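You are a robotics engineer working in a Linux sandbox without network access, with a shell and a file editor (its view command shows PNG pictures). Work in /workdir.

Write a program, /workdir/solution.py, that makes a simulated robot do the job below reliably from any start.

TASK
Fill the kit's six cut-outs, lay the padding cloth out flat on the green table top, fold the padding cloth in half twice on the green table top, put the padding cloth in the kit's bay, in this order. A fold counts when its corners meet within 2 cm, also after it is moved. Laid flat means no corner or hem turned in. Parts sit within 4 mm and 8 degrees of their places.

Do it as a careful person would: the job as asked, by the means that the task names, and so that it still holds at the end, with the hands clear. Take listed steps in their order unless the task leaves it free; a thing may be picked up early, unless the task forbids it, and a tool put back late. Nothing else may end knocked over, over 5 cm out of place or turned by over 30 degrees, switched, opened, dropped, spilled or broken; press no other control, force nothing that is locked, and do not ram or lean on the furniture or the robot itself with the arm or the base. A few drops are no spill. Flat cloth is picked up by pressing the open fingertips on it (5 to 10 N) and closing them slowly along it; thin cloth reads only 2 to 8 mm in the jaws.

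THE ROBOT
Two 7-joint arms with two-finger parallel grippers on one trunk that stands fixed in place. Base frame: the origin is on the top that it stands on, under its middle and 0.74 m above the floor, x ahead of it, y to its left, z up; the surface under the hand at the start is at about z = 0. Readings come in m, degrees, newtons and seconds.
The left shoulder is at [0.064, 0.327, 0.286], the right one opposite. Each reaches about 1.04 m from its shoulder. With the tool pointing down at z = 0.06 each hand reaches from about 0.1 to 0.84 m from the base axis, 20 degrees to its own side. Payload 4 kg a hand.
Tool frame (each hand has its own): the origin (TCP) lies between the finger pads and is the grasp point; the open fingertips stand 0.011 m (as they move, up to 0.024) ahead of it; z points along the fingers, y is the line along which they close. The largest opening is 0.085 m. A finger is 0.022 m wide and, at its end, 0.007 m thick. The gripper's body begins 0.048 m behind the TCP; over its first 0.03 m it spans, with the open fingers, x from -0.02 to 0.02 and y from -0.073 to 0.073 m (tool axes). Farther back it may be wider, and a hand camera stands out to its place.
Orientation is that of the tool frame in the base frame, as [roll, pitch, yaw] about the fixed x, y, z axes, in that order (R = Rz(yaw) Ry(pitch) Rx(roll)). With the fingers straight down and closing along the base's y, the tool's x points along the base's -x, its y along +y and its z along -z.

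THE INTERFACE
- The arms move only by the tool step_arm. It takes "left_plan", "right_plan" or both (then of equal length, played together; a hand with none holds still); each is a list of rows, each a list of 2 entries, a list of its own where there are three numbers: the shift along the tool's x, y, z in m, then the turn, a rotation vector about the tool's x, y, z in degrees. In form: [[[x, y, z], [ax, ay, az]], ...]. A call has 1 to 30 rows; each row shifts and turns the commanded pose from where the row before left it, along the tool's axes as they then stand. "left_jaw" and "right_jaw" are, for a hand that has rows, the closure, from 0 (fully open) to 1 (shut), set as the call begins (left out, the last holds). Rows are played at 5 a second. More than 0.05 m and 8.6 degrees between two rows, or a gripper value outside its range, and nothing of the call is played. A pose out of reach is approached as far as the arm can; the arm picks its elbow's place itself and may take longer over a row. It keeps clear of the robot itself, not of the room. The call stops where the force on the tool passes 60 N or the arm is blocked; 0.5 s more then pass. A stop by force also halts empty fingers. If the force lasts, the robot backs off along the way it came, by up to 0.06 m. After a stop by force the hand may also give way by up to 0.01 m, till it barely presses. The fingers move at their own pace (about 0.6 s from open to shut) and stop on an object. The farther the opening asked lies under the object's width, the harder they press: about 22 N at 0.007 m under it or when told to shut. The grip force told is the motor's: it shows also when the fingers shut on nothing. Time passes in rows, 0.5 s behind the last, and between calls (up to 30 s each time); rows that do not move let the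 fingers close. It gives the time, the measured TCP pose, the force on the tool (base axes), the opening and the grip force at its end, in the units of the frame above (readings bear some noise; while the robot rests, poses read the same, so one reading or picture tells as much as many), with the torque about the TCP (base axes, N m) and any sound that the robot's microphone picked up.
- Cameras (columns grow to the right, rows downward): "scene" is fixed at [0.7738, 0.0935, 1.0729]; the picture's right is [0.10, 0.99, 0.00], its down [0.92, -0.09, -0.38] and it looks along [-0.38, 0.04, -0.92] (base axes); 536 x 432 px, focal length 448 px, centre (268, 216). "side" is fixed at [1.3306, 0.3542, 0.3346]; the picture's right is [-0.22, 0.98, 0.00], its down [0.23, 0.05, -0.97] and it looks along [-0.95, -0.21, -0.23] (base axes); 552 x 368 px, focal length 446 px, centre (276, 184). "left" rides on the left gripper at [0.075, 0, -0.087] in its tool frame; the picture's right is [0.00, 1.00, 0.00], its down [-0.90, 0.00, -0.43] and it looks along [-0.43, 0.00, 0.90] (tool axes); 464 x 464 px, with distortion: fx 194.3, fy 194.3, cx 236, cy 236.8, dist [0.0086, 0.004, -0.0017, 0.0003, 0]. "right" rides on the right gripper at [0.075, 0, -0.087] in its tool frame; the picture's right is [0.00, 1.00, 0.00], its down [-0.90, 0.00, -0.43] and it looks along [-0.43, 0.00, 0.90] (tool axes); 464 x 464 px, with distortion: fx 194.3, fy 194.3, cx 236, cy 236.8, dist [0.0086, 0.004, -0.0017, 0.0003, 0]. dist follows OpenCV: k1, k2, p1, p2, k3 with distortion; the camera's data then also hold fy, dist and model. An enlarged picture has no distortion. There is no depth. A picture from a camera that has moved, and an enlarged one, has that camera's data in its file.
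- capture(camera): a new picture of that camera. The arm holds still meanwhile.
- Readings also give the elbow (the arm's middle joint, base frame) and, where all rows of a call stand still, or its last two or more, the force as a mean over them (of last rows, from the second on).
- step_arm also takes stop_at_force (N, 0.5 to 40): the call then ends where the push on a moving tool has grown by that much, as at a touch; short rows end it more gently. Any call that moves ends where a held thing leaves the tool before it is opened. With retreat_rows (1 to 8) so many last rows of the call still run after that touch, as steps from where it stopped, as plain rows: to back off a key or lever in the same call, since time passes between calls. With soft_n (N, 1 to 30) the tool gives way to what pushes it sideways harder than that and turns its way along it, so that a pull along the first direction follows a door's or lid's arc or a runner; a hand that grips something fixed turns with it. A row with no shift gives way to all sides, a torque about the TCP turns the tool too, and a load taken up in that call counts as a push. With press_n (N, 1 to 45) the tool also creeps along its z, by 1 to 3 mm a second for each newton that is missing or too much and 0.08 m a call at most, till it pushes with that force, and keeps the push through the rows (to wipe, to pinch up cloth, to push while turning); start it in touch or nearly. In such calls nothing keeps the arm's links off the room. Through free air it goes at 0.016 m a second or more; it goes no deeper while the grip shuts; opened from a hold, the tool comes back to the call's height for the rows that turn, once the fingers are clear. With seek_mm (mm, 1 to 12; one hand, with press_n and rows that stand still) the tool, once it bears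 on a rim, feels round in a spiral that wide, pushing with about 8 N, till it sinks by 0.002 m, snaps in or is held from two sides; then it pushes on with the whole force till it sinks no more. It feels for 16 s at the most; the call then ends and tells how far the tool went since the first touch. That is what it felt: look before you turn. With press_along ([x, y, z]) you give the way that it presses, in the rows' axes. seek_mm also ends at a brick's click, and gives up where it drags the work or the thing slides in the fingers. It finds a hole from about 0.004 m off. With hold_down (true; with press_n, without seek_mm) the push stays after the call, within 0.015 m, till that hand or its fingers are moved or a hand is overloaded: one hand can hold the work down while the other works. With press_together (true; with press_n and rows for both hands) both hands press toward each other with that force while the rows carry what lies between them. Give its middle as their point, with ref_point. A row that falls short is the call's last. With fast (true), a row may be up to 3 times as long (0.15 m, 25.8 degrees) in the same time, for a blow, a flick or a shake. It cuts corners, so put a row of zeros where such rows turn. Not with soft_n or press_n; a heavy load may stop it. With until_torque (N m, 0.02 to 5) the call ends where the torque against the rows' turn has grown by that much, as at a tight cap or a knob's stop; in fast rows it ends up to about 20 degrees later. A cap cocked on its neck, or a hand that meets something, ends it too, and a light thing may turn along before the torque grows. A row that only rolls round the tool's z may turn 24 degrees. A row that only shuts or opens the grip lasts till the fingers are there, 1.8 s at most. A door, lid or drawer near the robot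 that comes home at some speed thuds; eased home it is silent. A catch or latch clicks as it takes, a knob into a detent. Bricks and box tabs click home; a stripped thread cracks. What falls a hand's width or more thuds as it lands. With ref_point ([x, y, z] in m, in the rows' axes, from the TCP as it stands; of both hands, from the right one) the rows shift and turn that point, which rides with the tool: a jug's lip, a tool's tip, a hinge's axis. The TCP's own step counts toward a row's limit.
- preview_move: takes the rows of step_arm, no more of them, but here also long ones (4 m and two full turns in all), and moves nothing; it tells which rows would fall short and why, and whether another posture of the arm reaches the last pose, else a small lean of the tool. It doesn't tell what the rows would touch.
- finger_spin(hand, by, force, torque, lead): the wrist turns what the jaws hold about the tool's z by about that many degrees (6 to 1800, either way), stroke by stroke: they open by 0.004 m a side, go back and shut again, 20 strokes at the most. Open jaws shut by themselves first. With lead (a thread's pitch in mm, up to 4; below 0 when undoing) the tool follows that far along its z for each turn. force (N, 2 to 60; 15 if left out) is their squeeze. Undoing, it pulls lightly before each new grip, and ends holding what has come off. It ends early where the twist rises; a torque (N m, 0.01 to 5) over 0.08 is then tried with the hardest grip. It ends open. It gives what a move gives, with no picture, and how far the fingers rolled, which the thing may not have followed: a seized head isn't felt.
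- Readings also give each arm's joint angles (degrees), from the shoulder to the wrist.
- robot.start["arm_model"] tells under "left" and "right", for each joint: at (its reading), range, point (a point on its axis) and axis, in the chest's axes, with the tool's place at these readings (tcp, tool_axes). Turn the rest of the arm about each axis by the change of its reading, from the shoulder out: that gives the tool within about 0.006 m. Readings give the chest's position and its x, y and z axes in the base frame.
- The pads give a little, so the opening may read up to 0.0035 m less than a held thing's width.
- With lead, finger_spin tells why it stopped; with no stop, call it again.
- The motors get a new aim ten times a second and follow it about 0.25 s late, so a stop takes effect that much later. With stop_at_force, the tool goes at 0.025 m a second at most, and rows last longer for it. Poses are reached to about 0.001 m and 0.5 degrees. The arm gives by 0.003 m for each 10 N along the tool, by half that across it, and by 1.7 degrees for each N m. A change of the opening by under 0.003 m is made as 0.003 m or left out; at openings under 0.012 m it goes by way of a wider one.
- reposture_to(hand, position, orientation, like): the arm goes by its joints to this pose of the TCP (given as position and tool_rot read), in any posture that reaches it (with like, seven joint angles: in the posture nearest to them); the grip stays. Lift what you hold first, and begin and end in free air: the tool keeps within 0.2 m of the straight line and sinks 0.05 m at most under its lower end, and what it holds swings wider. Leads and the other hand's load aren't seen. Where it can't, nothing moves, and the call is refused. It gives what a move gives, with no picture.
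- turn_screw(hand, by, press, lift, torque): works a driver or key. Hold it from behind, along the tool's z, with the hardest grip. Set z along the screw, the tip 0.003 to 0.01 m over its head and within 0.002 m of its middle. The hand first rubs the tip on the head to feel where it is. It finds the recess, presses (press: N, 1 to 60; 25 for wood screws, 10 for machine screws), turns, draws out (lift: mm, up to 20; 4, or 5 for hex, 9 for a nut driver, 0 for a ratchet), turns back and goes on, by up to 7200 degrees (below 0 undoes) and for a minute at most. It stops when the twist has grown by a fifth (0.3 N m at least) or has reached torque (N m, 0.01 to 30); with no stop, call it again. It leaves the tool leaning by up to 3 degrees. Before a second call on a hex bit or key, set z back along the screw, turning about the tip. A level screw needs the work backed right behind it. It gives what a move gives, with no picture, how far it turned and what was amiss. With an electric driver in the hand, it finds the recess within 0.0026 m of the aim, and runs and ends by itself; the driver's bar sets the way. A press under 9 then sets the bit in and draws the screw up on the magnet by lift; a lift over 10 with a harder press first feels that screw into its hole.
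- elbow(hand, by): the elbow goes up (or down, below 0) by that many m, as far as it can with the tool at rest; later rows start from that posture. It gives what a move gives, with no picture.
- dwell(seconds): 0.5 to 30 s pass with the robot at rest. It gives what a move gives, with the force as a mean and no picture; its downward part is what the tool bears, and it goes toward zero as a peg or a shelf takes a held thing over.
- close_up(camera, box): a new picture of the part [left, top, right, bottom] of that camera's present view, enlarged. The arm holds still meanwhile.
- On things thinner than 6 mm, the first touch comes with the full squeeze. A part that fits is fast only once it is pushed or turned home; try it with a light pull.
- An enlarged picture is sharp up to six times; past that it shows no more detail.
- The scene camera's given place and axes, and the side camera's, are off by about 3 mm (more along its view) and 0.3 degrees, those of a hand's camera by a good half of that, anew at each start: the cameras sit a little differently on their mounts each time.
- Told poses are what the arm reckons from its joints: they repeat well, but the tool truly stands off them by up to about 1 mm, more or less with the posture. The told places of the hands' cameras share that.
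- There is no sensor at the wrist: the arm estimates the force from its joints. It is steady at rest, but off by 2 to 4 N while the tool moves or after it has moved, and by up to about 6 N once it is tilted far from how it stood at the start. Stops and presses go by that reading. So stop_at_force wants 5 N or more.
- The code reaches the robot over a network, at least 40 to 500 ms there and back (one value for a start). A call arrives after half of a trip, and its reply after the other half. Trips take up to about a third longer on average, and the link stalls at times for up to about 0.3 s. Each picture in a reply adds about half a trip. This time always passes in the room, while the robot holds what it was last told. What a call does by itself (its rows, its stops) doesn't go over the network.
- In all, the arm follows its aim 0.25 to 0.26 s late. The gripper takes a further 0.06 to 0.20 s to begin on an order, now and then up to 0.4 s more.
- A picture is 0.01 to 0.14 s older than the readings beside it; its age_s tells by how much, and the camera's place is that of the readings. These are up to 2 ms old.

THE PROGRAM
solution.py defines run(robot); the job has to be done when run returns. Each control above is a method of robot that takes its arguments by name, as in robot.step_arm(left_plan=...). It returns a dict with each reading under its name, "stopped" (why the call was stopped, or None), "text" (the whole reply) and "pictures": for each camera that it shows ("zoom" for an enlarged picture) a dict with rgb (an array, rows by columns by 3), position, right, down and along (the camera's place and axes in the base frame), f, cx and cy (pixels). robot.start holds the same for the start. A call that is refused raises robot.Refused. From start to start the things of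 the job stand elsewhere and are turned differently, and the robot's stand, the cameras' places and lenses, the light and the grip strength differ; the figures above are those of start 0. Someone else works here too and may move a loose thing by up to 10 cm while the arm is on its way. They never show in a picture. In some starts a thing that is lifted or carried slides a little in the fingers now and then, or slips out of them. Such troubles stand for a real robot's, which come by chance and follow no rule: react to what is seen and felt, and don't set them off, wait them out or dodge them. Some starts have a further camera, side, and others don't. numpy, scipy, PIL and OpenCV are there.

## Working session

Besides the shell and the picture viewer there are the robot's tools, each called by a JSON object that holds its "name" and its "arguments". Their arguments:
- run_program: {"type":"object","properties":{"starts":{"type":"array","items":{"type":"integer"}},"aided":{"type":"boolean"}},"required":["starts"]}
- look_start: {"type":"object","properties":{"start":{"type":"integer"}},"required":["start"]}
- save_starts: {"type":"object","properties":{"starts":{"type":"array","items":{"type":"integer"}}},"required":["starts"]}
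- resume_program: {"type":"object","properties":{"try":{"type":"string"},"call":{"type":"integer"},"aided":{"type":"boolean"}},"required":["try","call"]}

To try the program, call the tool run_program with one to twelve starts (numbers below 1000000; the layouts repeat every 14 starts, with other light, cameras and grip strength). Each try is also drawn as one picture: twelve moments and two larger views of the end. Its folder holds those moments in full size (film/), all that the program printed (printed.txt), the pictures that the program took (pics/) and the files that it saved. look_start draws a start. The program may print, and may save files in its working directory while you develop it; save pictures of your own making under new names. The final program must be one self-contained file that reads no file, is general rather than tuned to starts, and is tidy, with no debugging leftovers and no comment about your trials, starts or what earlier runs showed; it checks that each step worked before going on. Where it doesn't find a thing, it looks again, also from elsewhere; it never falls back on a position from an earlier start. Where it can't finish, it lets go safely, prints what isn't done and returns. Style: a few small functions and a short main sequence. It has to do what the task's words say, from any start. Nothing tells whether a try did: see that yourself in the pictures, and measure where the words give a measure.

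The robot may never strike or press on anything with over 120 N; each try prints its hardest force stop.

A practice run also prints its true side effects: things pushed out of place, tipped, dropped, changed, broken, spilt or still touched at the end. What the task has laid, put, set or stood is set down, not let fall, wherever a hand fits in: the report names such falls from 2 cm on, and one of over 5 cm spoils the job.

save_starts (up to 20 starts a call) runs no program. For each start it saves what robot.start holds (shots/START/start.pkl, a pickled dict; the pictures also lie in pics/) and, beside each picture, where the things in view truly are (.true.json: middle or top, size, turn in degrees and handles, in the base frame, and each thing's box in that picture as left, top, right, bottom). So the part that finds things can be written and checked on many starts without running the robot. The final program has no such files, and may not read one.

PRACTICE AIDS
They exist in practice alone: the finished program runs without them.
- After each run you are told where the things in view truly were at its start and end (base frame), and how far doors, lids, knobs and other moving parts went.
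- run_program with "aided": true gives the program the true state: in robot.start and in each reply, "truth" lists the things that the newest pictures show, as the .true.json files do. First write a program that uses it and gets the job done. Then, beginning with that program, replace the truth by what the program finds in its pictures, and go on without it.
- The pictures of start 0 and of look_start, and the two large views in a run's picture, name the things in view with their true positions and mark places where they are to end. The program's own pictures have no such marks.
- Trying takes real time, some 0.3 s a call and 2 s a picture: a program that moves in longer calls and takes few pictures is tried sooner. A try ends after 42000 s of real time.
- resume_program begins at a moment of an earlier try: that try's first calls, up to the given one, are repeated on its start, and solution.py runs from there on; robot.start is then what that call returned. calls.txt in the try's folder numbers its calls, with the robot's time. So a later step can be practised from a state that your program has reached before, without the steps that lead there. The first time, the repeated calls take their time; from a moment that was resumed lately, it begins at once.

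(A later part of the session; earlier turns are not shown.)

```bash
cd /workdir; cat src/e_shape.py src/f_hands.py
```

```text
# ---------------------------------------------------------------- seeing the cloth

CLOTH, SPACING = 0.314, 0.002
Corner = namedtuple("Corner", "tip behind ahead angle index")
Work = namedtuple("Work", "xy yaw edge tray")


def trace(picture, centre, half):
    """The largest patch of cloth in a picture, as evenly spaced points counter-clockwise round it."""
    plan = Plan(picture, centre, half, 0.001 if half < 0.35 else 0.002, 0.002)
    cloth = cv2.morphologyEx(plan.mask("yellow").astype(np.uint8), cv2.MORPH_OPEN, plan.disc(0.002))
    for blob in plan.blobs(cloth, 0.006)[:5]:
        border = plan.grown(blob, 0.012) & ~blob
        if blob.sum() * plan.cell ** 2 < 0.003 or (plan.mask("green") | plan.mask("blue"))[border].mean() < 0.25:
            continue
        column, row = max(cv2.findContours(blob.astype(np.uint8), 0, 1)[0], key=len)[::-1, 0].T
        ring = plan.xy[row, column]
        ring = np.mean([np.roll(ring, shift, 0) for shift in (-1, 0, 1)], 0)
        run = np.r_[0, np.cumsum(length(np.diff(ring, axis=0)))]
        return np.array([np.interp(np.arange(0, run[-1], SPACING), run, each) for each in ring.T]).T
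    return None


def area(outline):
    return cross(outline, np.roll(outline, -1, 0)).sum() / 2


def middle(outline):
    return np.array(cv2.minEnclosingCircle(outline.astype(np.float32) * 1000)[0]) / 1000


def fit_line(points):
    """A point on the line through some points, and its direction from the first to the last."""
    dx, dy, x, y = cv2.fitLine(np.float32(points) * 1000, cv2.DIST_HUBER, 0, 0.01, 0.001).ravel()
    way = np.array([dx, dy], float)
    return np.array([x, y], float) / 1000, way * np.sign(way @ (points[-1] - points[0]))


def meet(first, second):
    return first[0] + first[1] * cross(second[0] - first[0], second[1]) / cross(first[1], second[1])


def corners(outline):
    """The outline's pointed places, each with the directions of the edges that leave it."""
    behind, ahead = np.roll(outline, 12, 0) - outline, np.roll(outline, -12, 0) - outline
    angles = (heading(behind.T) - heading(ahead.T)) % 360
    found = []
    for index in np.flatnonzero(angles < 135):
        if angles[index] == np.roll(angles, 8 - index)[:17].min():
            lines = [fit_line(outline[(index + way * np.arange(4, 21)) % len(outline)]) for way in (-1, 1)]
            angle = (heading(lines[0][1]) - heading(lines[1][1])) % 360
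            if 20 < angle < 140:
                tip = meet(*lines) if length(meet(*lines) - outline[index]) < 0.008 else outline[index]
                found.append(Corner(tip, lines[0][1], lines[1][1], angle, index))
    return found


def inward(corner):
    return unit(heading(corner.behind + corner.ahead))


def frame(outline):
    """The four corners, counter-clockwise, where the outline's four main sides would meet."""
    points = cv2.boxPoints(cv2.minAreaRect(np.float32(outline) * 1000)).astype(float) / 1000
    for _ in range(2):
        marks = np.sort([length(outline - point).argmin() for point in points])
        sides = np.split(np.roll(outline, -marks[0], 0), marks[1:] - marks[0])
        if min(map(len, sides)) < 10:
            break
        lines = [fit_line(side) for side in sides]
        points = np.array([meet(lines[i - 1], lines[i]) for i in range(4)])
    return points


def sides(points):
    return length(np.roll(points, -1, 0) - points)


def facing_first(points, way):
    """The four corners rolled round so that the first two are those of the side that faces a way."""
    leading = max(range(4), key=lambda i: unit(heading(points[(i + 1) % 4] - points[i]) - 90) @ unit(way))
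    return np.roll(points, -leading, 0)


def view_cloth(rig, hand, near, radius=0.27, turn=0):
    """The cloth's outline as a hand's camera sees it from above a place."""
    yaw = easy_yaw(hand, near) + turn
    picture = rig.look(hand, raised(near, 0), yaw, radius, above=1.45 * radius, aside=0.1 * radius)
    outline = trace(picture, near, radius + 0.02)
    dev.keep("cloth", c=near, half=radius + 0.02, outline=outline, green=rig.green.get(hand), hand=hand, bias=rig.bias[hand])  #dev
    return outline


def survey(rig, near, radius=0.27):
    """Clears the view and gives the cloth's outline, looking for it elsewhere if need be."""
    rig.park("right")
    rig.park("left")
    rig.grip(SIDE, 0)
    elsewhere = (trace(picture, (0.35, 0.1), 0.6) for picture in views(rig))
    for _ in range(8):
        over = shoulder("left") - np.clip(reach("left", near), 0.25, 0.62) * unit(easy_yaw("left", near))
        over[0] = max(over[0], 0.2)
        outline = view_cloth(rig, "left", over, radius)
        if outline is None:
            outline = next((each for each in elsewhere if each is not None), None)
            if outline is None:
                break
        elif length(outline - over).max() < radius - 0.02 or radius > 0.25 and length(middle(outline) - near) < 0.015:
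            return outline
        near, radius = middle(outline), 0.27
    raise Failed("the cloth was not found")


def work_place(rig, tray):
    """Where the open cloth has most room, the way along which it is laid there, and the table's edge nearby."""
    way = wrap(tray.yaw, 10, 90)
    wanted, free = 0.355 * unit(way / 3.5), False
    for turn in (-45, 45):
        picture = rig.look("left", raised(wanted, 0), easy_yaw("left", wanted) + turn, 0.6, above=0.38)
        plan = Plan(picture, wanted, 0.4, 0.004)
        free |= plan.mask("green") | plan.mask("yellow")
    taken = ~plan.blobs(free, 0.03)[0]
    square = plan.within(wanted + turned(box(-CLOTH, CLOTH, -CLOTH, CLOTH) / 2, way))
    room = cv2.distanceTransform(1 - cv2.dilate(np.uint8(taken), np.uint8(square)), cv2.DIST_L2, 5) * plan.cell
    merit = np.minimum(room, 0.045) - 0.4 * length(plan.xy - wanted)
    dev.save("room.png", np.dstack([taken * 255, room * 3000, square * 100])[::-1])  #dev
    xy = plan.xy.reshape(-1, 2)[merit.argmax()]
    out, along = np.moveaxis(turned(plan.xy - xy, 90 - tray.yaw), -1, 0)
    rim = np.median([out[~taken & (abs(along - lane) < 0.004)].max() for lane in np.linspace(-0.15, 0.1, 7)])
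    return Work(xy, way, Place(xy + turned((rim, -0.045), tray.yaw - 90), tray.yaw + 90), tray)


# ---------------------------------------------------------------- handling the cloth

PINCH, TOUCH_Z, LAID_Z, HOVER_Z, PRESS_GAP = 0.044, 0.027, 0.032, 0.11, 0.014

# Hanging cloth meets the table while the hands glide from the height top to the height bottom,
# on a run so long that its lower edge trails out and is not tucked under.
Glide = namedtuple("Glide", "top bottom run")


def stance(rig, grips, turn=0, goal=None):
    """Poses for some (place, closing direction) pairs, easy on the wrists there and after a turn."""
    options = []
    for flips in itertools.product((90, -90), repeat=len(grips)):
        poses = {hand: Pose(xy, TOUCH_Z, fitting_yaw(hand, xy, closing + flip))
                 for (hand, (xy, closing)), flip in zip(grips.items(), flips)}
        cost = sum(strain(hand, xy, yaw) + strain(hand, xy if goal is None else goal, yaw + turn)
                   for hand, (xy, _, yaw, _) in poses.items())
        if len(poses) == 2:
            cameras = [xy - CAMERA[0] * unit(yaw) for xy, _, yaw, _ in poses.values()]
            cost += np.interp(length(cameras[0] - cameras[1]), (0.08, 0.11, 0.25), (500, 2, 0))
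        options.append((cost, poses))
    return min(options, key=lambda option: option[0])[1]


def share_out(*grips):
    """Gives two (place, closing direction) pairs to the hands that are nearest to them."""
    return min(({"left": left, "right": right} for left, right in (grips, grips[::-1])),
               key=lambda option: sum(reach(hand, grip[0]) ** 2 for hand, grip in option.items()))


def come_down(rig, poses, gap):
    """Brings the fingertips just over the table, the nearer hand first; tells whether all hands got there."""
    centre = np.mean([pose.xy for pose in poses.values()], 0)
    for hand, pose in sorted(poses.items(), key=lambda item: item[1].xy[0]):
        aside = (len(poses) - 1) * max(0.11 - length(pose.xy - centre), 0) * unit(heading(pose.xy - centre))
        rig.rise([hand], HOVER_Z)
        rig.travel(hand, Pose(pose.xy + aside, (rig.pose(hand).z + HOVER_Z) / 2, pose.yaw), gap=gap)
    return (rig.move({hand: [pose._replace(z=HOVER_Z), pose._replace(z=pose.z + 0.035)] for hand, pose in poses.items()})
            and rig.move({hand: [pose] for hand, pose in poses.items()}, step=0.015))


def holding(rig, hands):
    return all(0.001 < rig.gap(hand) < 0.016 for hand in hands)


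def gather(rig, hands, width, steps, force, pinned=0):
    """Presses the open fingertips on the cloth and closes them slowly along it; the one that lies the way pinned stays put."""
    rig.grip(hands, width, rows=5, press_n=force)
    dev.log("  pressed", [(h, rig.pose(h).z, rig.force(h)[2], rig.pose(h).tilt) for h in hands])  #dev
    starts = {hand: rig.pose(hand).xy for hand in hands}
    for gap in np.linspace(width, 0.005, steps + 1)[1:]:
        rig.move({hand: [rig.pose(hand)._replace(xy=xy + (width - gap) / 2 * pinned)] for hand, xy in starts.items()},
                 settle=1, gap=gap, press_n=force)
    rig.move({hand: [rig.pose(hand)._replace(z=rig.pose(hand).z + 0.0022)] for hand in hands})
    rig.grip(hands, 0, rows=2)
    dev.log("  pinched", [(h, rig.gap(h), rig.reading[h + "_grasp_force"], rig.pose(h).z, rig.pose(h).xy, rig.pose(h).yaw) for h in hands])  #dev


def pinch(rig, poses, width=PINCH, steps=3, pinned=0):
    """Takes hold of lying cloth, trying again with a hand that gets none; tells whether all hands have it."""
    if not come_down(rig, poses, width):
        return False
    empty = list(poses)
    for force in (8, 10):
        gather(rig, empty, width, steps, force, pinned)
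        empty = [hand for hand in poses if not holding(rig, [hand])]
        if not empty:
            dev.cl("pinched")  #dev
            return True
        rig.rise(empty, TOUCH_Z + 0.012)
        rig.move({hand: [poses[hand]] for hand in empty}, step=0.003, gap=width)
    return False


def apart(rig, span, z):
    """The moves that bring the two hands to a span and a height."""
    line, centre = (rig.pose("left").xy + sign * rig.pose("right").xy for sign in (-1, 1))
    return {hand: [Pose((centre + side * span * unit(heading(line))) / 2, z)] for hand, side in SIDE.items()}


def hand_span(rig):
    return length(rig.pose("left").xy - rig.pose("right").xy)


def let_go(rig, work):
    """Lowers whatever cloth the hands hold to the table, opens them and takes them clear of it and each other."""
    hands = [hand for hand in SIDE if holding(rig, [hand])]
    if hands and min(rig.pose(hand).z for hand in hands) > 0.06:
        if hand_span(rig) > 0.4 and len(hands) == 1:
            rig.park(OTHER[hands[0]])
        together = SIDE if hand_span(rig) < 0.4 else hands
        carry(rig, together, [(work.xy, rig.pose(hands[0]).z, 0), (work.xy, 0.05, 0)], step=0.02)
    shut = [hand for hand in SIDE if rig.gap(hand) < 0.017 and rig.pose(hand).z < 0.25]
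    if shut:
        rig.grip(shut, 0.03)
    rig.rise(SIDE, HOVER_Z, step=0.02)
    if hand_span(rig) < 0.22:
        rig.move(apart(rig, 0.24, HOVER_Z + 0.02))


def carry(rig, hands, stops, **options):
    """Moves hands as one through some (place, height, turn) stops; tells whether they got there with the cloth."""
    held = {hand: rig.pose(hand) for hand in hands}
    centre = np.mean([pose.xy for pose in held.values()], 0)
    paths = {hand: [Pose(xy + turned(pose.xy - centre, turn), z, pose.yaw + turn) for xy, z, turn in stops]
             for hand, pose in held.items()}
    rig.move(paths, **options)
    return holding(rig, hands) and all(length(rig.pose(hand).xy - paths[hand][-1].xy) < 0.04 for hand in hands)


def hang(rig, goal, high, turn):
    """Lifts the cloth with both hands till it hangs, and turns it on its way to a place."""
    centre, z = (rig.pose("left").xy + rig.pose("right").xy) / 2, rig.pose("left").z
    early = min(0.3, 0.25 * high / length(goal - centre))
    stops = [(centre + (goal - centre) * early * share, max(high * share, z), 0) for share in (0.5, 1)]
    stops += [(centre + (goal - centre) * (early + (1 - early) * share), high, turn * share) for share in (0.25, 0.5, 0.75, 1)]
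    done = carry(rig, SIDE, stops, step=0.01 + high / 18, settle=4)
    dev.log("  gaps", [rig.gap(h) for h in SIDE]); dev.cl("hang"); dev.peek(rig, "side", high)  #dev
    return done


def lay(rig, turn, end, glide):
    """Hangs the held cloth, turns it, and draws it down flat up to a place."""
    way = unit(end.yaw)
    low = end.xy - 0.95 * (glide.bottom - LAID_Z) * way
    draw = [(low - glide.run * way, glide.top, 0), (low, glide.bottom, 0), (end.xy - 0.01 * way, LAID_Z + 0.012, 0), (end.xy, LAID_Z, 0)]
    done = hang(rig, draw[0][0], glide.top + 0.02, turn) and carry(rig, SIDE, draw, step=0.03, settle=1)
    dev.cl("laid")  #dev
    return done
```

```bash
cd /workdir; cat src/g_spread.py src/h_fold.py src/i_main.py
```

```text
# ---------------------------------------------------------------- laying the cloth out flat

def tip_pose(hand, corner, over=False):
    """The pose that pinches a corner; drawn out from there, the cloth turns over or it doesn't."""
    xy = corner.tip + 0.03 * inward(corner)
    return Pose(xy, TOUCH_Z, fitting_yaw(hand, xy, heading(inward(corner)) + 180 * (not over)))


def take_up(rig, work, outline, misses, across):
    """Pinches a point that sticks out of the cloth, along its length or across it; gives the hand that has it, or None."""
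    options = []
    for corner, hand, over in itertools.product(corners(outline), SIDE, (True, False)):
        pose = tip_pose(hand, corner, over)
        room = min(length(pose.xy), *(reach(each, pose.xy) for each in SIDE), 0.12 + clearance(work.tray, pose.xy))
        cost = abs(corner.angle - 85) / 40 + (10 if across else -25) * length(corner.tip - outline.mean(0))
        cost += 30 * max(0.17 - room, 0)
        cost += 3 * abs(reach(hand, pose.xy) - 0.45) + strain(hand, pose.xy, pose.yaw) / 2 - 2 * over
        cost += 3 * sum(length(pose.xy - miss) < 0.03 for miss in misses)
        if 0.24 < reach(hand, pose.xy) < 0.72:
            options.append((cost, hand, pose))
    if not options:
        raise Failed("the cloth lies where no hand gets at it")
    _, hand, pose = min(options, key=lambda option: option[0])
    rig.park(OTHER[hand])
    dev.log("take", hand, pose.xy, pose.yaw, dev.which(pose.xy))  #dev
    if pinch(rig, {hand: pose}):
        return hand
    misses.append(pose.xy)
    return None


def draw_out(rig, work, hand):
    """Hangs the cloth from one hand and draws it along the table; gives the corner that trails."""
    lane, yaw = np.array([0, SIDE[hand]]), 180 - 90 * SIDE[hand]
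    centre = work.xy * (0.96, 0.6)
    rig.go(hand, Pose(rig.pose(hand).xy, 0.14), step=0.025)
    if not holding(rig, [hand]):
        return None
    rig.travel(hand, Pose(centre, 0.42, yaw), Pose(centre - 0.265 * lane, 0.44, yaw), step=0.035, settle=5)
    dev.log("  gap", rig.gap(hand)); dev.cl("hang"); dev.peek(rig, "side")  #dev
    if holding(rig, [hand]):
        course = (-0.26, 0.415), (0.005, 0.29), (0.245, 0.06), (0.26, 0.045)
        rig.go(hand, *[Pose(centre + along * lane, z) for along, z in course], step=0.03)
    dev.cl("drawn")  #dev
    if not holding(rig, [hand]):
        return None
    outline = view_cloth(rig, OTHER[hand], centre - 0.05 * lane, 0.2, SIDE[hand] * 45)
    found = [] if outline is None else corners(outline)
    return max(found, key=lambda corner: length(corner.tip - rig.pose(hand).xy), default=None)


def tauten(rig, longest):
    """Lifts the cloth between the hands and draws it straight, with a little slack; tells whether both still have it."""
    rig.move(apart(rig, min(hand_span(rig) - 0.02, longest), 0.1), step=0.02, settle=1)
    if holding(rig, SIDE) and hand_span(rig) < longest - 0.01 and not rig.move(apart(rig, longest, 0.1), step=0.004, stop_at_force=7):
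        rig.move(apart(rig, hand_span(rig) - 0.008, 0.1))
    dev.log("  span", hand_span(rig))  #dev
    return holding(rig, SIDE)


def unfurl(rig, work, hand):
    """Lays the cloth that a hand holds down hanging from a corner and a far hem, which leaves a whole hem free."""
    for enough in (0.35, 0.32, 0.29):
        corner = hand and draw_out(rig, work, hand)
        if not corner:
            return
        other, held = OTHER[hand], rig.pose(hand).xy
        dev.log("trailing", corner.tip, corner.angle, length(corner.tip - held), dev.which(corner.tip), [wrap(heading(w) - heading(held - corner.tip)) for w in (corner.behind, corner.ahead)])  #dev
        if length(corner.tip - held) > enough:
            xy = corner.tip + 0.062 * min(corner.behind, corner.ahead, key=lambda way: way[0])
            xy += 0.02 * unit(heading(held - xy))
            if pinch(rig, stance(rig, {other: (xy, heading(held - xy) + 90)})) and tauten(rig, 0.33):
                line = rig.pose("left").xy - rig.pose("right").xy
                lay(rig, wrap(90 - heading(line)), Place(np.array([work.xy[0] - 0.08, 0.02]), 180), Glide(0.3, 0.26, 0.08))
            return
        let_go(rig, work)
        rig.park(hand)
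        hand = other if pinch(rig, {other: tip_pose(other, corner)}) else None


def free_hem(outline, facing):
    """How unlike a whole hem the likeliest edge is, and its two corners; one that faces a way is preferred."""
    options = []
    for first, second in itertools.permutations(corners(outline), 2):
        chord = second.tip - first.tip
        between = np.roll(outline, -first.index, 0)[:(second.index - first.index) % len(outline)]
        if 0.24 < length(chord) < 0.33 and len(between) * SPACING < 0.42:
            bends = [abs(wrap(heading(way) - heading(chord))) for way in (first.ahead, -second.behind)]
            cost = (abs(first.angle - 90) + abs(second.angle - 90) + sum(bends) / 2) / 40
            cost += abs(length(chord) - 0.305) / 0.03 + abs(cross(between - first.tip, chord)).max() / 0.025
            cost += (1 - unit(heading(chord) - 90) @ facing) / 2
            options.append((cost, first, second))
    return min(options, key=lambda option: option[0], default=(np.inf, None, None))


def lay_open(rig, work, first, second):
    """Takes the cloth up by the two corners of a hem and lays it down open; gives the way its far hem faces."""
    grips = share_out(*[(corner.tip + 0.017 * (corner.ahead + corner.behind), heading(along))
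                        for corner, along in ((first, first.ahead), (second, second.behind))])
    facing = heading(second.tip - first.tip) - 90
    turn = wrap(work.yaw + 90 - heading(grips["left"][0] - grips["right"][0]))
    way = work.yaw + 180 * (abs(wrap(facing + turn - work.yaw)) > 90)
    dev.log("hem", first.tip, second.tip, first.angle, second.angle, dev.which(first.tip), dev.which(second.tip), "way", way, "turn", turn)  #dev
    end = Place(work.xy + (CLOTH / 2 - 0.017) * unit(way), way)
    if (pinch(rig, stance(rig, grips, turn, work.xy), 0.042) and tauten(rig, CLOTH - 0.045)
            and lay(rig, turn, end, Glide(0.305, 0.245, 0.12))):
        rig.grip(SIDE, 0, rows=4, press_n=4)
        wider = {hand: [Pose(rig.pose(hand).xy + 0.026 * SIDE[hand] * unit(work.yaw + 90), rig.pose(hand).z)] for hand in SIDE}
        rig.move(wider, step=0.01, gap=0.052, press_n=4)
        rig.rise(SIDE, HOVER_Z, step=0.02)
    return -unit(way)


def iron_corner(rig, hand, yaw, tip, out, missing):
    """Pins the cloth with one finger of a leaning hand while the other lifts a turned-over corner outward and lays it flat."""
    pin, stroke = np.clip(2 * missing + 0.028, 0.055, 0.09), []
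    for gap, lean in zip(np.linspace(0.012, pin - 0.02, 7), (12, 12, 12, 11, 9, 6, 0)):
        ahead = np.interp(gap, (0.02, 0.05, FULL_GAP), (0.024, 0.0215, 0.011))
        along, z = turned((gap / 2 + 0.007, ahead), lean)
        stroke.append((gap, Pose(tip + (along - pin) * out, z + 0.001, yaw, -lean * out)))
    if come_down(rig, {hand: stroke[0][1]._replace(z=TOUCH_Z + 0.002)}, stroke[0][0]):
        for gap, pose in stroke:
            rig.go(hand, pose, turn=3, settle=2, gap=gap, press_n=7)


def unroll_corner(rig, hand, yaw, tip, out, missing):
    """Rolls a turned-under corner out against the table with the fingertips, and draws it back to its place."""
    start = Pose(tip - (missing + 0.012) * out, TOUCH_Z + 0.015, yaw)
    if come_down(rig, {hand: start}, 0):
        rig.go(hand, *[Pose(start.xy - share * missing * out, TOUCH_Z + z) for share, z in ((0.4, 0.005), (2, 0))], step=0.003)
        rig.grip([hand], 0, press_n=5)
        rig.go(hand, Pose(start.xy, rig.pose(hand).z), step=0.008, press_n=3)


def mend_corner(rig, stroke, tip, centre, missing):
    """Works on a curled corner with the hand that reaches it best."""
    hand, out = min(SIDE, key=lambda each: abs(reach(each, tip) - 0.5)), heading(tip - centre)
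    rig.park(OTHER[hand])
    stroke(rig, hand, stance(rig, {hand: (tip, out)})[hand].yaw, tip, unit(out), missing)
    dev.cl(stroke.__name__ + " " + str(dev.which(tip)))  #dev
    rig.rise([hand], 0.06, step=0.012)


def stretch_hem(rig, first, second):
    """Presses on the two ends of a hem and draws them apart."""
    along = heading(second - first)
    inset = turned([(0.017, 0.015), (-0.017, 0.015)], along)
    poses = stance(rig, share_out((first + inset[0], along), (second + inset[1], along)))
    by = max(CLOTH - length(second - first), 0) + 0.012
    if come_down(rig, poses, PRESS_GAP):
        rig.grip(SIDE, PRESS_GAP, rows=4, press_n=4)
        rig.move({hand: [Pose(pose.xy + by / 2 * unit(heading(pose.xy - poses[OTHER[hand]].xy)), rig.pose(hand).z)]
                  for hand, pose in poses.items()}, step=0.004, settle=1, press_n=4)
    rig.rise(SIDE, 0.06, step=0.012)
    dev.cl("stretched %.0f" % (by * 1000))  #dev


def smooth(rig, work, outline):
    """Takes curls and bumps out of the open cloth; gives its outline and by how much that falls short of the whole square."""
    stretched, strokes = {}, np.zeros(4, int)
    while area(outline) > 0.84 * CLOTH ** 2:
        square = facing_first(frame(outline), work.yaw)
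        ends = outline[np.argmax(outline @ (square - square.mean(0)).T, 0)]
        missing, hems = length(square - ends), sides(ends)
        dev.log("frame", np.round(sides(square) * 1000), np.round(length(square[:2] - square[2:]) * 1000), "hems", np.round(hems * 1000), "missing", np.round(missing * 1000))  #dev
        curled = [i for i in np.argsort(-missing) if strokes[i] < 5 and missing[i] > (0.0125 if strokes[i] else 0.0095)]
        slack = [i for i in np.argsort(hems) if stretched.get(i, 0) + 0.004 < hems[i] < CLOTH - 0.007]
        if curled and missing.max() < 0.036 and length(square.mean(0) - work.xy) < 0.06:
            worst = curled[0]
            mend_corner(rig, (iron_corner, unroll_corner)[strokes[worst] % 2], square[worst], square.mean(0), missing[worst])
            strokes[worst] += 1
        elif slack and missing.max() < 0.02 and all(hems[i] > CLOTH - 0.02 or i in slack for i in stretched):
            stretched[slack[0]] = hems[slack[0]]
            stretch_hem(rig, ends[slack[0]], ends[(slack[0] + 1) % 4])
        else:
            return outline, max(missing.max(), 0.8 * (CLOTH - hems.min()))
        outline = survey(rig, middle(outline))
        dev.cl("survey area %.2f" % (area(outline) / CLOTH ** 2))  #dev
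    return outline, np.inf


def spread(rig, work):
    """Opens the cloth out flat and square on the table; gives its corners."""
    misses, facing, shares, tolerance, unfurled = [], unit(0) / 2, [0], 0.0115, False
    for _ in range(24):
        dev.budget(rig, Failed)  #dev
        outline = survey(rig, work.xy)
        dev.cl("SURVEY area %.2f" % (area(outline) / CLOTH ** 2))  #dev
        outline, lack = smooth(rig, work, outline)
        if lack < tolerance:
            dev.cl("FLAT calls %d" % dev.N[0])  #dev
            return frame(outline)
        tolerance = min(tolerance + 0.002 * (lack < np.inf), 0.018)
        share = area(outline) / CLOTH ** 2
        cost, first, second = free_hem(outline, facing)
        dev.log("hem cost", cost)  #dev
        if cost < 4.3 and len(shares) < 6 and share > np.clip(shares[-1] + 0.05, 0.38, 0.75):
            facing, unfurled = lay_open(rig, work, first, second), False
            shares.append(share)
        else:
            unfurl(rig, work, take_up(rig, work, outline, misses, across=unfurled and share > 0.28))
            facing, shares, unfurled = unit(0) / 2, [0], True
        let_go(rig, work)
    raise Failed("the cloth could not be laid out flat")


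# ---------------------------------------------------------------- folding and packing

FOLD_PINCH, LEAD = 0.048, CLOTH / 4 - 0.006


def pinch_single(rig, poses):
    return pinch(rig, poses, FOLD_PINCH, 6)


def pinch_doubled(rig, poses):
    """Takes doubled cloth by its fold and lifts that a little, so that the other hand gathers both layers."""
    if not come_down(rig, poses, FOLD_PINCH):
        return False
    rig.grip(["right"], FOLD_PINCH, rows=5, press_n=8, hold_down=True)
    gather(rig, ["left"], FOLD_PINCH, 5, 8)
    crease = rig.pose("left")
    slack = 0.005 * unit(heading(poses["right"].xy - crease.xy))
    rig.go("left", crease._replace(xy=crease.xy + slack, z=crease.z + 0.035), step=0.012, settle=2)
    gather(rig, ["right"], FOLD_PINCH, 6, 8)
    rig.move({"left": [Pose(crease.xy, 0.06)], "right": [Pose(rig.pose("right").xy, 0.06)]}, step=0.012)
    dev.cl("pinched")  #dev
    return holding(rig, SIDE)


def slip_off(rig, hands, way):
    """Lets a laid fold out of the jaws without pushing its top layer back."""
    poses = {hand: rig.pose(hand) for hand in hands}
    rig.move({hand: [Pose(pose.xy + 0.006 * unit(way), pose.z)] for hand, pose in poses.items()}, gap=0.018, settle=3)
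    rig.move({hand: [Pose(pose.xy + 0.016 * unit(way), pose.z + 0.04)] for hand, pose in poses.items()}, step=0.01)
    dev.cl("released")  #dev


def track(start, end):
    """Where the folded edge goes, and how far it has turned, as the cloth's middle follows a smooth curve."""
    pull, t = length(end.xy - start.xy) / 3, np.linspace(0, 1, 13)[:, None]
    knots = start.xy, start.xy + pull * unit(start.yaw), end.xy - pull * unit(end.yaw), end.xy
    points = sum(ways * t ** i * (1 - t) ** (3 - i) * knot for i, (ways, knot) in enumerate(zip((1, 3, 3, 1), knots)))
    yaws = [*heading(np.gradient(points, axis=0).T)[1:-1], end.yaw]
    return [(xy + LEAD * unit(yaw), wrap(yaw - start.yaw)) for xy, yaw in zip(points[1:], yaws)]


def fold(rig, work, points, take_hold, inset, end):
    """Lifts the cloth by its middle line, so that the halves hang together, and draws it up over the table's edge."""
    a, b, c, d = points
    centre, edge = points.mean(0), work.edge
    line = wrap(heading(b + c - a - d), edge.yaw - 45, 180)
    offset = (length(b + c - a - d) / 4 - inset) * unit(line)
    turn, beyond = edge.yaw - 90 - line, edge.xy - 0.03 * unit(edge.yaw)
    poses = stance(rig, {hand: (centre + side * offset, line + 90) for hand, side in SIDE.items()}, turn, edge.xy)
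    dev.log("fold at", centre, line, turn, dev.foldcheck(centre, line), [p.yaw for p in poses.values()], "calls", dev.N[0])  #dev
    stops = [(beyond, 0.05, 0)] + [(xy, 0.05, by) for xy, by in track(edge, end)]
    stops[-1] = stops[-1][0], LAID_Z, stops[-1][2]
    if take_hold(rig, poses) and hang(rig, beyond, 0.2, turn) and carry(rig, SIDE, stops, step=0.015, settle=1):
        dev.cl("laid"); dev.peek(rig, "side", 0.12)  #dev
        slip_off(rig, SIDE, end.yaw)
    let_go(rig, work)


def folded(outline, way, width):
    """The corners of cloth that lies neatly folded with a crease of some width facing a way, or None."""
    points = facing_first(frame(outline), way)
    excess = sides(points) - np.tile((width, CLOTH / 2), 2)
    astray = max(abs(cv2.pointPolygonTest(np.float32(points) * 1000, point * 1000, True)) for point in outline) / 1000
    dev.result("fold1" if width == CLOTH else "fold2"); dev.cl("folded"); dev.log("CHECK excess", np.round(excess * 1000), "astray", round(astray * 1000), "missing", [round(1000 * length(outline - q).min()) for q in points], "calls", dev.N[0])  #dev
    return points if -0.016 < excess.min() and excess.max() < 0.02 and astray < 0.014 else None


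def first_fold(rig, work, points):
    end = Place(work.xy, (work.edge.yaw + 20) // 90 * 90)
    fold(rig, work, facing_first(points, work.edge.yaw), pinch_single, 0.021, end)
    return folded(survey(rig, end.xy, 0.22), end.yaw, CLOTH)


def second_fold(rig, work, points):
    end = Place(work.edge.xy + 0.15 * unit(work.edge.yaw), work.edge.yaw)
    fold(rig, work, np.roll(points, -1, 0), pinch_doubled, 0.0125, end)
    return folded(survey(rig, end.xy, 0.17), end.yaw, CLOTH / 2)


def draw_into_bay(rig, tray, crease):
    """Takes the folded cloth by its last crease and draws it along the table and over the bay's wall."""
    way, wall = unit(tray.yaw), tray.xy + turned((-0.115, BAY.mean(0)[1]), tray.yaw)
    turn, back = wrap(tray.yaw - crease.yaw), -unit(crease.yaw)
    course = track(Place(crease.xy + LEAD * back, crease.yaw), Place(wall + 0.03 * way, tray.yaw)) + [(wall + 0.179 * way, turn)]
    heights = (-0.09, -0.025, 0.03, 0.11, 0.179), (0.048, 0.09, 0.09, 0.065, BAY_FLOOR + LAID_Z + 0.003)
    stops = [(place, np.interp((place - wall) @ way, *heights), by) for place, by in course]
    poses = stance(rig, {"left": (crease.xy + 0.003 * back, crease.yaw)}, turn, wall)
    if pinch(rig, poses, 0.038, 5, pinned=back) and carry(rig, ["left"], stops, step=0.015, settle=1):
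        dev.cl("in"); dev.peek(rig, "side", 0.15)  #dev
        slip_off(rig, ["left"], tray.yaw)


def pack(rig, work, points):
    """Puts the folded cloth in the bay, taking it again if it stays behind; gives its corners if it lies there neatly."""
    tray = find_tray(rig)
    bay = tray.xy + turned(BAY.mean(0), tray.yaw)
    for shift in (0, 0), (0.005, 0.005), (-0.005, -0.005):
        facing = heading(points[1] - points[0]) - 90
        draw_into_bay(rig, tray, Place(points[:2].mean(0) + turned(shift, facing), facing))
        let_go(rig, work)
        outline = survey(rig, bay, 0.17)
        inside = turned(outline - bay, -tray.yaw)
        dev.log("BAY margins", np.round((inside.min(0) - BAY.min(0) + BAY.mean(0)) * 1000), np.round((BAY.max(0) - BAY.mean(0) - inside.max(0)) * 1000))  #dev
        if (abs(inside) < np.ptp(BAY, axis=0) / 2 + 0.004).all():
            return folded(outline, tray.yaw, CLOTH / 2)
        stayed = length(middle(outline) - points.mean(0)) < 0.05
        points = folded(outline, facing, CLOTH / 2) if stayed else None
        if points is None:
            break
    return None


# ---------------------------------------------------------------- the job

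def fill_kit(rig):
    tray = find_tray(rig)
    calibrate(rig, tray)
    for kind, index in itertools.product(KINDS, range(len(ROWS))):
        dev.log("FILL", kind.name, index)  #dev
        tray = fill(rig, tray, kind, index)


def stow_cloth(rig):
    """Spreads, folds and packs the cloth, starting over where a step does not come out neatly."""
    work = work_place(rig, find_tray(rig))
    dev.YAW[0] = work.yaw; dev.log("CLOTH calls", dev.N[0], work)  #dev
    for _ in range(8):
        points = spread(rig, work)
        for step in first_fold, second_fold, pack:
            points = step(rig, work, points)
            if points is None:
                break
        else:
            return
    raise Failed("the cloth did not end up neatly folded in the bay")


def withdraw(rig):
    """Sets down whatever a hand still holds, and takes both hands clear."""
    for hand in SIDE:
        if rig.gap(hand) > 0.001 and rig.reading[hand + "_grasp_force"] > 10:
            rig.go(hand, Pose(rig.pose(hand).xy, TOUCH_Z), step=0.005, stop_at_force=6)
            rig.grip([hand], min(rig.gap(hand) + 0.02, FULL_GAP))
    rig.park("right")
    rig.park("left")


def run(robot):
    rig = Rig(robot)
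    dev.RESUMED[0] = robot.start["time"] > 1  #dev
    steps = [(fill_kit, "filling the cut-outs"), (stow_cloth, "spreading, folding and packing the cloth")]
    steps = steps[dev.RESUMED[0]:]  #dev
    try:
        withdraw(rig)
        while steps:
            steps[0][0](rig)
            steps.pop(0)
    except (Failed, robot.Refused) as error:
        dev.log("FAILED", error)  #dev
        print(f"Stopped because {error}. Not done: {'; '.join(name for _, name in steps)}.")
    with contextlib.suppress(robot.Refused):
        withdraw(rig)
    dev.log("END real", dev.time.time() - dev.T0)  #dev
```

```bash
cd /workdir; cat dev/x30.py dev/x31.py dev/x32.py; cat dev/bv.sh dev/final.sh dev/x0.py; cat dev/dev.py
```

```text
def state(rig,tag):
    o=survey(rig,WORK.xy); F=frame(o); T=o[np.argmax(o@(F-F.mean(0)).T,0)]; C=dev.cloth(); idx=[length(F-c[:2]).argmin() for c in C]
    dev.log(tag,' '.join('%d/%d/%d'%(1000*length(F[i]-c[:2]),1000*length(F[i]-T[i]),1000*c[2]) for i,c in zip(idx,C)),'hems',np.round(sides(T)*1000))
    return F[idx],length(F-T)[idx]
def hook(rig,k,tip,centre,m,D,W,steps,shut,lift,pull,opn,press):
    out=unit(heading(tip-centre)); hand=min(SIDE,key=lambda h:abs(reach(h,tip)-0.5)); rig.park(OTHER[hand]); G=[]
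    xy=tip-(m+D)*out; pose=stance(rig,{hand:(xy,heading(out)+90)})[hand]
    def note(tag,pic=True):
        c=dev.cloth()[k]; p=rig.pose(hand); G.append('%s hand %d/%d tip %d/%d/%d;'%(tag,1000*(p.xy-tip)@out,1000*p.z,1000*(c[:2]-p.xy)@out,1000*cross(out,c[:2]-p.xy),1000*c[2]))
        if pic: rig.picture(hand,raised(p.xy+0.01*out,0.02),0.06); dev.keep('peek')
    pose=pose._replace(yaw=fitting_yaw(hand,xy,heading(out)+180))
    come_down(rig,{hand:pose},W); rig.grip([hand],W,rows=5,press_n=7); note('down')
    for gap in np.linspace(W,shut,steps+1)[1:]:
        rig.grip([hand],gap,rows=2,press_n=7); note('%d'%(gap*1000))
    if lift: rig.go(hand,Pose(xy,rig.pose(hand).z+lift),step=0.008,settle=1); note('up',False)
    if pull: rig.go(hand,Pose(xy+pull*out,rig.pose(hand).z-lift),step=0.005,settle=1); note('pull',False)
    if press: rig.grip([hand],opn,rows=5,press_n=press)
    else: rig.go(hand,Pose(rig.pose(hand).xy,TOUCH_Z+0.006)); rig.grip([hand],opn)
    note('open'); rig.rise([hand],0.07,step=0.012); note('off',False); dev.log(*G)
def run(robot):
    rig=Rig(robot); dev.RESUMED[0]=True; dev.YAW[0]=45
    F,M=state(rig,'start')
    for op,k,*a in SEQ:
        dev.log(op,k,a)
        if op=='I': mend_corner(rig,iron_corner,F[k],F.mean(0),M[k])
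        elif op=='U': mend_corner(rig,unroll_corner,F[k],F.mean(0),M[k])
        else: hook(rig,k,F[k],F.mean(0),M[k],*a)
        F,M=state(rig,'after')
tray=Place(np.array([0.594,0.311]),45); edge=Place(np.array([0.4843,-0.1228]),135); WORK=Work(np.array([0.3461,0.079]),45,edge,tray)

def state(rig,tag):
    o=survey(rig,WORK.xy); F=frame(o); T=o[np.argmax(o@(F-F.mean(0)).T,0)]; C=dev.cloth(); idx=[length(F-c[:2]).argmin() for c in C]
    dev.log(tag,'%.2f'%(area(o)/CLOTH**2),' '.join('%d/%d/%d'%(1000*length(F[i]-c[:2]),1000*length(F[i]-T[i]),1000*c[2]) for i,c in zip(idx,C)),'hems',np.round(sides(T)*1000))
    return o
def lay_diag(rig, work, first, second, along, inset, W, span, pull, opn, steps):
    grips = share_out(*[(corner.tip + along * hem + inset * side, heading(hem))
                        for corner, hem, side in ((first, first.ahead, first.behind), (second, second.behind, second.ahead))])
    facing = heading(second.tip - first.tip) - 90
    turn = wrap(work.yaw + 90 - heading(grips["left"][0] - grips["right"][0]))
    way = work.yaw + 180 * (abs(wrap(facing + turn - work.yaw)) > 90)
    dev.log("hem", dev.which(first.tip), dev.which(second.tip), "way", way, "turn", round(turn))
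    end = Place(work.xy + (CLOTH / 2 - inset) * unit(way), way)
    if pinch(rig, stance(rig, grips, turn, work.xy), W, steps) and tauten(rig, span) and lay(rig, turn, end, Glide(0.305, 0.245, 0.12)):
        def see(): 
            for h in SIDE: rig.picture(h,raised(rig.pose(h).xy,0.01),0.07); dev.keep('peek')
        rig.grip(SIDE, 0, rows=4, press_n=4); see()
        wider = {hand: [Pose(rig.pose(hand).xy + pull * SIDE[hand] * unit(work.yaw + 90), rig.pose(hand).z)] for hand in SIDE}
        rig.move(wider, step=0.008, gap=opn, press_n=4,settle=1); see()
        rig.rise(SIDE, HOVER_Z, step=0.02)
    let_go(rig,work)
def run(robot):
    rig=Rig(robot); dev.RESUMED[0]=True; dev.YAW[0]=45
    o=state(rig,'start')
    for facing,*a in SEQ:
        cost,first,second=free_hem(o,8*unit(facing)); dev.log(facing,a,cost)
        lay_diag(rig,WORK,first,second,*a)
        o=state(rig,'after')
tray=Place(np.array([0.594,0.311]),45); edge=Place(np.array([0.4843,-0.1228]),135); WORK=Work(np.array([0.3461,0.079]),45,edge,tray)

def run(robot):
    rig=Rig(robot); dev.RESUMED[0]=True; dev.YAW[0]=45
    edge=Place(np.array([0.4843,-0.1228]),135)
    dev.log(CENTRE,INS,PLAN)
    centre=np.array(CENTRE[:2]); line=CENTRE[2]; turn=edge.yaw-90-line
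    poses = stance(rig, {hand: (centre + SIDE[hand] * (0.0785 - inset) * unit(line), line + 90) for hand, inset in zip(SIDE,INS)}, turn, edge.xy)
    G=[]
    def see(tag):
        C=dev.cloth(); n=(C[:,:2]-centre)@unit(line-90); e=(C[:,:2]-centre)@unit(line); G.append('%s g%.1f n%s e%s;'%(tag,1000*rig.gap('right'),np.int32(n*1000),np.int32(e*1000)))
        rig.picture('right',raised(poses['right'].xy,0.01),0.055); dev.keep('peek')
    come_down(rig,poses,FOLD_PINCH); crease=poses['left']
    for op,*a in PLAN:
        if op=='hold': rig.grip(["right"], a[0], rows=5, press_n=a[1], hold_down=True)
        if op=='hover': rig.go('right',poses['right']._replace(z=a[0]),gap=a[1])
        if op=='left': gather(rig, ["left"], FOLD_PINCH, 5, 8)
        if op=='lift': rig.go("left", Pose(crease.xy-a[1]*unit(line),0.027+a[0]), step=0.012, settle=2)
        if op=='close':
            for g in a[1:]: rig.grip(['right'],g,rows=3,**({'press_n':a[0]} if a[0] else {})); see('c')
            continue
        if op=='gather': gather(rig,['right'],*a)
        if op=='shut': rig.go('right',rig.pose('right')._replace(z=rig.pose('right').z+0.0022)); rig.grip(['right'],0,rows=3)
        see(op)
    rig.move({"left": [Pose(crease.xy, 0.06)], "right": [Pose(rig.pose("right").xy, 0.06)]}, step=0.012); see('up')
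    carry(rig,SIDE,[(centre,0.12,0)],step=0.02,settle=2); see('high')
    dev.log(*G)
    beyond=edge.xy - 0.03 * unit(edge.yaw); end=Place(edge.xy+0.15*unit(edge.yaw),edge.yaw)
    stops = [(beyond, 0.05, 0)] + [(xy, 0.05, by) for xy, by in track(edge, end)]
    stops[-1] = stops[-1][0], LAID_Z, stops[-1][2]
    hang(rig,beyond,0.2,turn); carry(rig,SIDE,stops,step=0.015,settle=1); slip_off(rig,SIDE,end.yaw); dev.result('fold2'); dev.log(np.int32(1000*np.c_[turned(dev.cloth()[:,:2]-edge.xy,-135),dev.cloth()[:,2]]).tolist())
#!/bin/bash
# bv.sh MAIN "assignments"
cd /workdir; (cat $1; echo "$2") > dev/_v.py; dev/build.sh dev/_v.py
#!/bin/bash
# final.sh : the self-contained program without dev hooks
cd /workdir; cat src/[a-y]_*.py | grep -v '#dev$' > solution.py; python3 -m py_compile solution.py; grep -n 'dev\b' solution.py; wc -l solution.py

import numpy as np, pickle, time, cv2
truth=None; T0=time.time(); arms=None; N=[0]; last=None
np.set_printoptions(precision=4,suppress=True,linewidth=200)
def fmt(a):
    if isinstance(a,(float,np.floating)): return '%.4g'%a
    if isinstance(a,(tuple,list)): return '['+' '.join(map(fmt,a))+']'
    if isinstance(a,dict): return '{'+' '.join(f'{k}:{fmt(v)}' for k,v in a.items())+'}'
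    return str(a)
def log(*a):
    with open('log.txt','a') as f: print('%5.0f'%(arms.reading['time'] if arms else 0),*map(fmt,a),file=f)
def called(a,control,reply):
    global truth,arms,last
    arms=a; N[0]+=1
    if 'truth' in reply: truth=reply['truth']
    if control in('close_up','capture'): last=list(reply['pictures'].values())[0]
    if reply['stopped'] and 'as was asked' not in reply['stopped']: log('   stopped:',reply['stopped'][:200])
def things(name): return [t for t in truth or [] if t['name']==name]
def keep(tag,**k):
    r={x:v for x,v in arms.reading.items() if x not in('pictures','text','truth')}
    with open('data.pkl','ab') as f: pickle.dump(dict(tag=tag,pic=last,truth=truth,reading=r,**k),f)
def load(d):
    L=[]
    with open(d+'/data.pkl','rb') as f:
        while True:
            try: L.append(pickle.load(f))
            except EOFError: return L
def save(name,rgb): cv2.imwrite(name,np.clip(rgb,0,255).astype(np.uint8)[...,::-1] if rgb.ndim==3 else np.clip(rgb,0,255).astype(np.uint8))
def short(a,paths):
    for h,p in paths.items():
        q=a.pose(h); e=np.linalg.norm(np.hstack(q)[:3]-np.hstack(p[-1][:2]))
        if e>0.0135: log('   short',h,e,np.hstack(p[-1][:2]),p[-1].yaw,'at',np.hstack(q),a.reading[h+'_joint angles'])
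PARTS=('lashing coil','small cam buckle','edge guard')
def nearest(xy):
    L=[t for t in truth or [] if t['name'] in PARTS]
    if not L: return None
    t=min(L,key=lambda t:np.linalg.norm(np.array(t['centre'][:2])-xy)); return t['centre'],t['yaw'],t['tilt']
def inhand(rig,h):
    p=rig.pose(h); t=nearest(p.xy)
    if t is None: return None
    d=np.array(t[0][:2])-p.xy; y=np.radians(p.yaw); return np.round(1000*np.array([d@[np.cos(y),np.sin(y)],d@[-np.sin(y),np.cos(y)],p.z-t[0][2]]),1),t[2]
def cloth():
    t=things('padding cloth'); return np.array(t[0]['own_corners']) if t else None
YAW=[45]
def cl(tag=''):
    t=things('padding cloth')
    if not t: log('  #',tag,'not in view'); return None
    t=t[0]; C=np.array(t['own_corners']); y=np.radians(YAW[0]); U=np.c_[C[:,:2]@[np.cos(y),np.sin(y)],C[:,:2]@[-np.sin(y),np.cos(y)],C[:,2]]
    d=lambda i,j:int(round(1000*np.linalg.norm(C[i]-C[j])))
    log('  #',tag,' '.join('(%d %d %d)'%tuple(np.round(p*1000)) for p in U),'open',t['lies_open'],'top',t['top_z'],'sides',[d(i,(i+1)%4) for i in range(4)],'diag',[d(0,2),d(1,3)]); return C
def snap(rig,cam='scene',rad=0.24,c=None):
    p=rig.call('capture',camera=cam)['pictures'][cam] if cam not in CAM else CAM[cam]; CAM[cam]=p
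    if c is None:
        t=things('padding cloth'); c=t[0]['centre'] if t else [0.33,0.04,0]
    d=np.array(c)-p['position']; z=d@p['along']; u=p['cx']+p['f']*(d@p['right'])/z; v=p['cy']+p['f']*(d@p['down'])/z; k=p['f']*rad/z; H,W=p['rgb'].shape[:2]
    rig.call('close_up',camera=cam,box=[float(np.clip(x,0,n)) for x,n in((u-k,W),(v-k,H),(u+k,W),(v+k,H))])
CAM={}
def uv(u,v): y=np.radians(YAW[0]); return u*np.array([np.cos(y),np.sin(y)])+v*np.array([-np.sin(y),np.cos(y)])
LASTC=[None]
def which(xy):
    C=cloth()
    if C is None: return None
    d=np.linalg.norm(C[:,:2]-xy,axis=1); return 'c%d@%dmm'%(d.argmin(),d.min()*1000)
TRIES=7
def peek(rig,cam,depth=0.3,c=None):
    if cam not in rig.robot.start['pictures'] and cam not in CAM and not RESUMED[0]: return
    try: snap(rig,cam,0.06+0.7*depth,c)
    except Exception as e: return
    keep('peek')
RESUMED=[False]
def foldcheck(centre,line):
    C=cloth()
    if C is None: return None
    y=np.radians(line); d=C[:,:2]-centre; n=d@[np.sin(y),-np.cos(y)]; e=d@[np.cos(y),np.sin(y)]
    return 'n',np.round(n*1000),'e',np.round(e*1000)
def result(tag):
    C=cloth()
    if C is None: return log('RESULT',tag,'not seen')
    D=np.linalg.norm(C[:,None]-C,axis=2)*1000
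    if tag=='fold1': log('RESULT',tag,sorted(np.round(D[np.triu_indices(4,1)]))[:2])
    else: log('RESULT',tag,'max',round(D.max()))
def variant():
    import os
    p='/workdir/dev/counter'; n=int(open(p).read()); open(p,'w').write(str(n+1)); return n
LIMIT=[1e9]
def budget(rig,Failed):
    if rig.reading['time']>LIMIT[0]: raise Failed('dev time limit')
```

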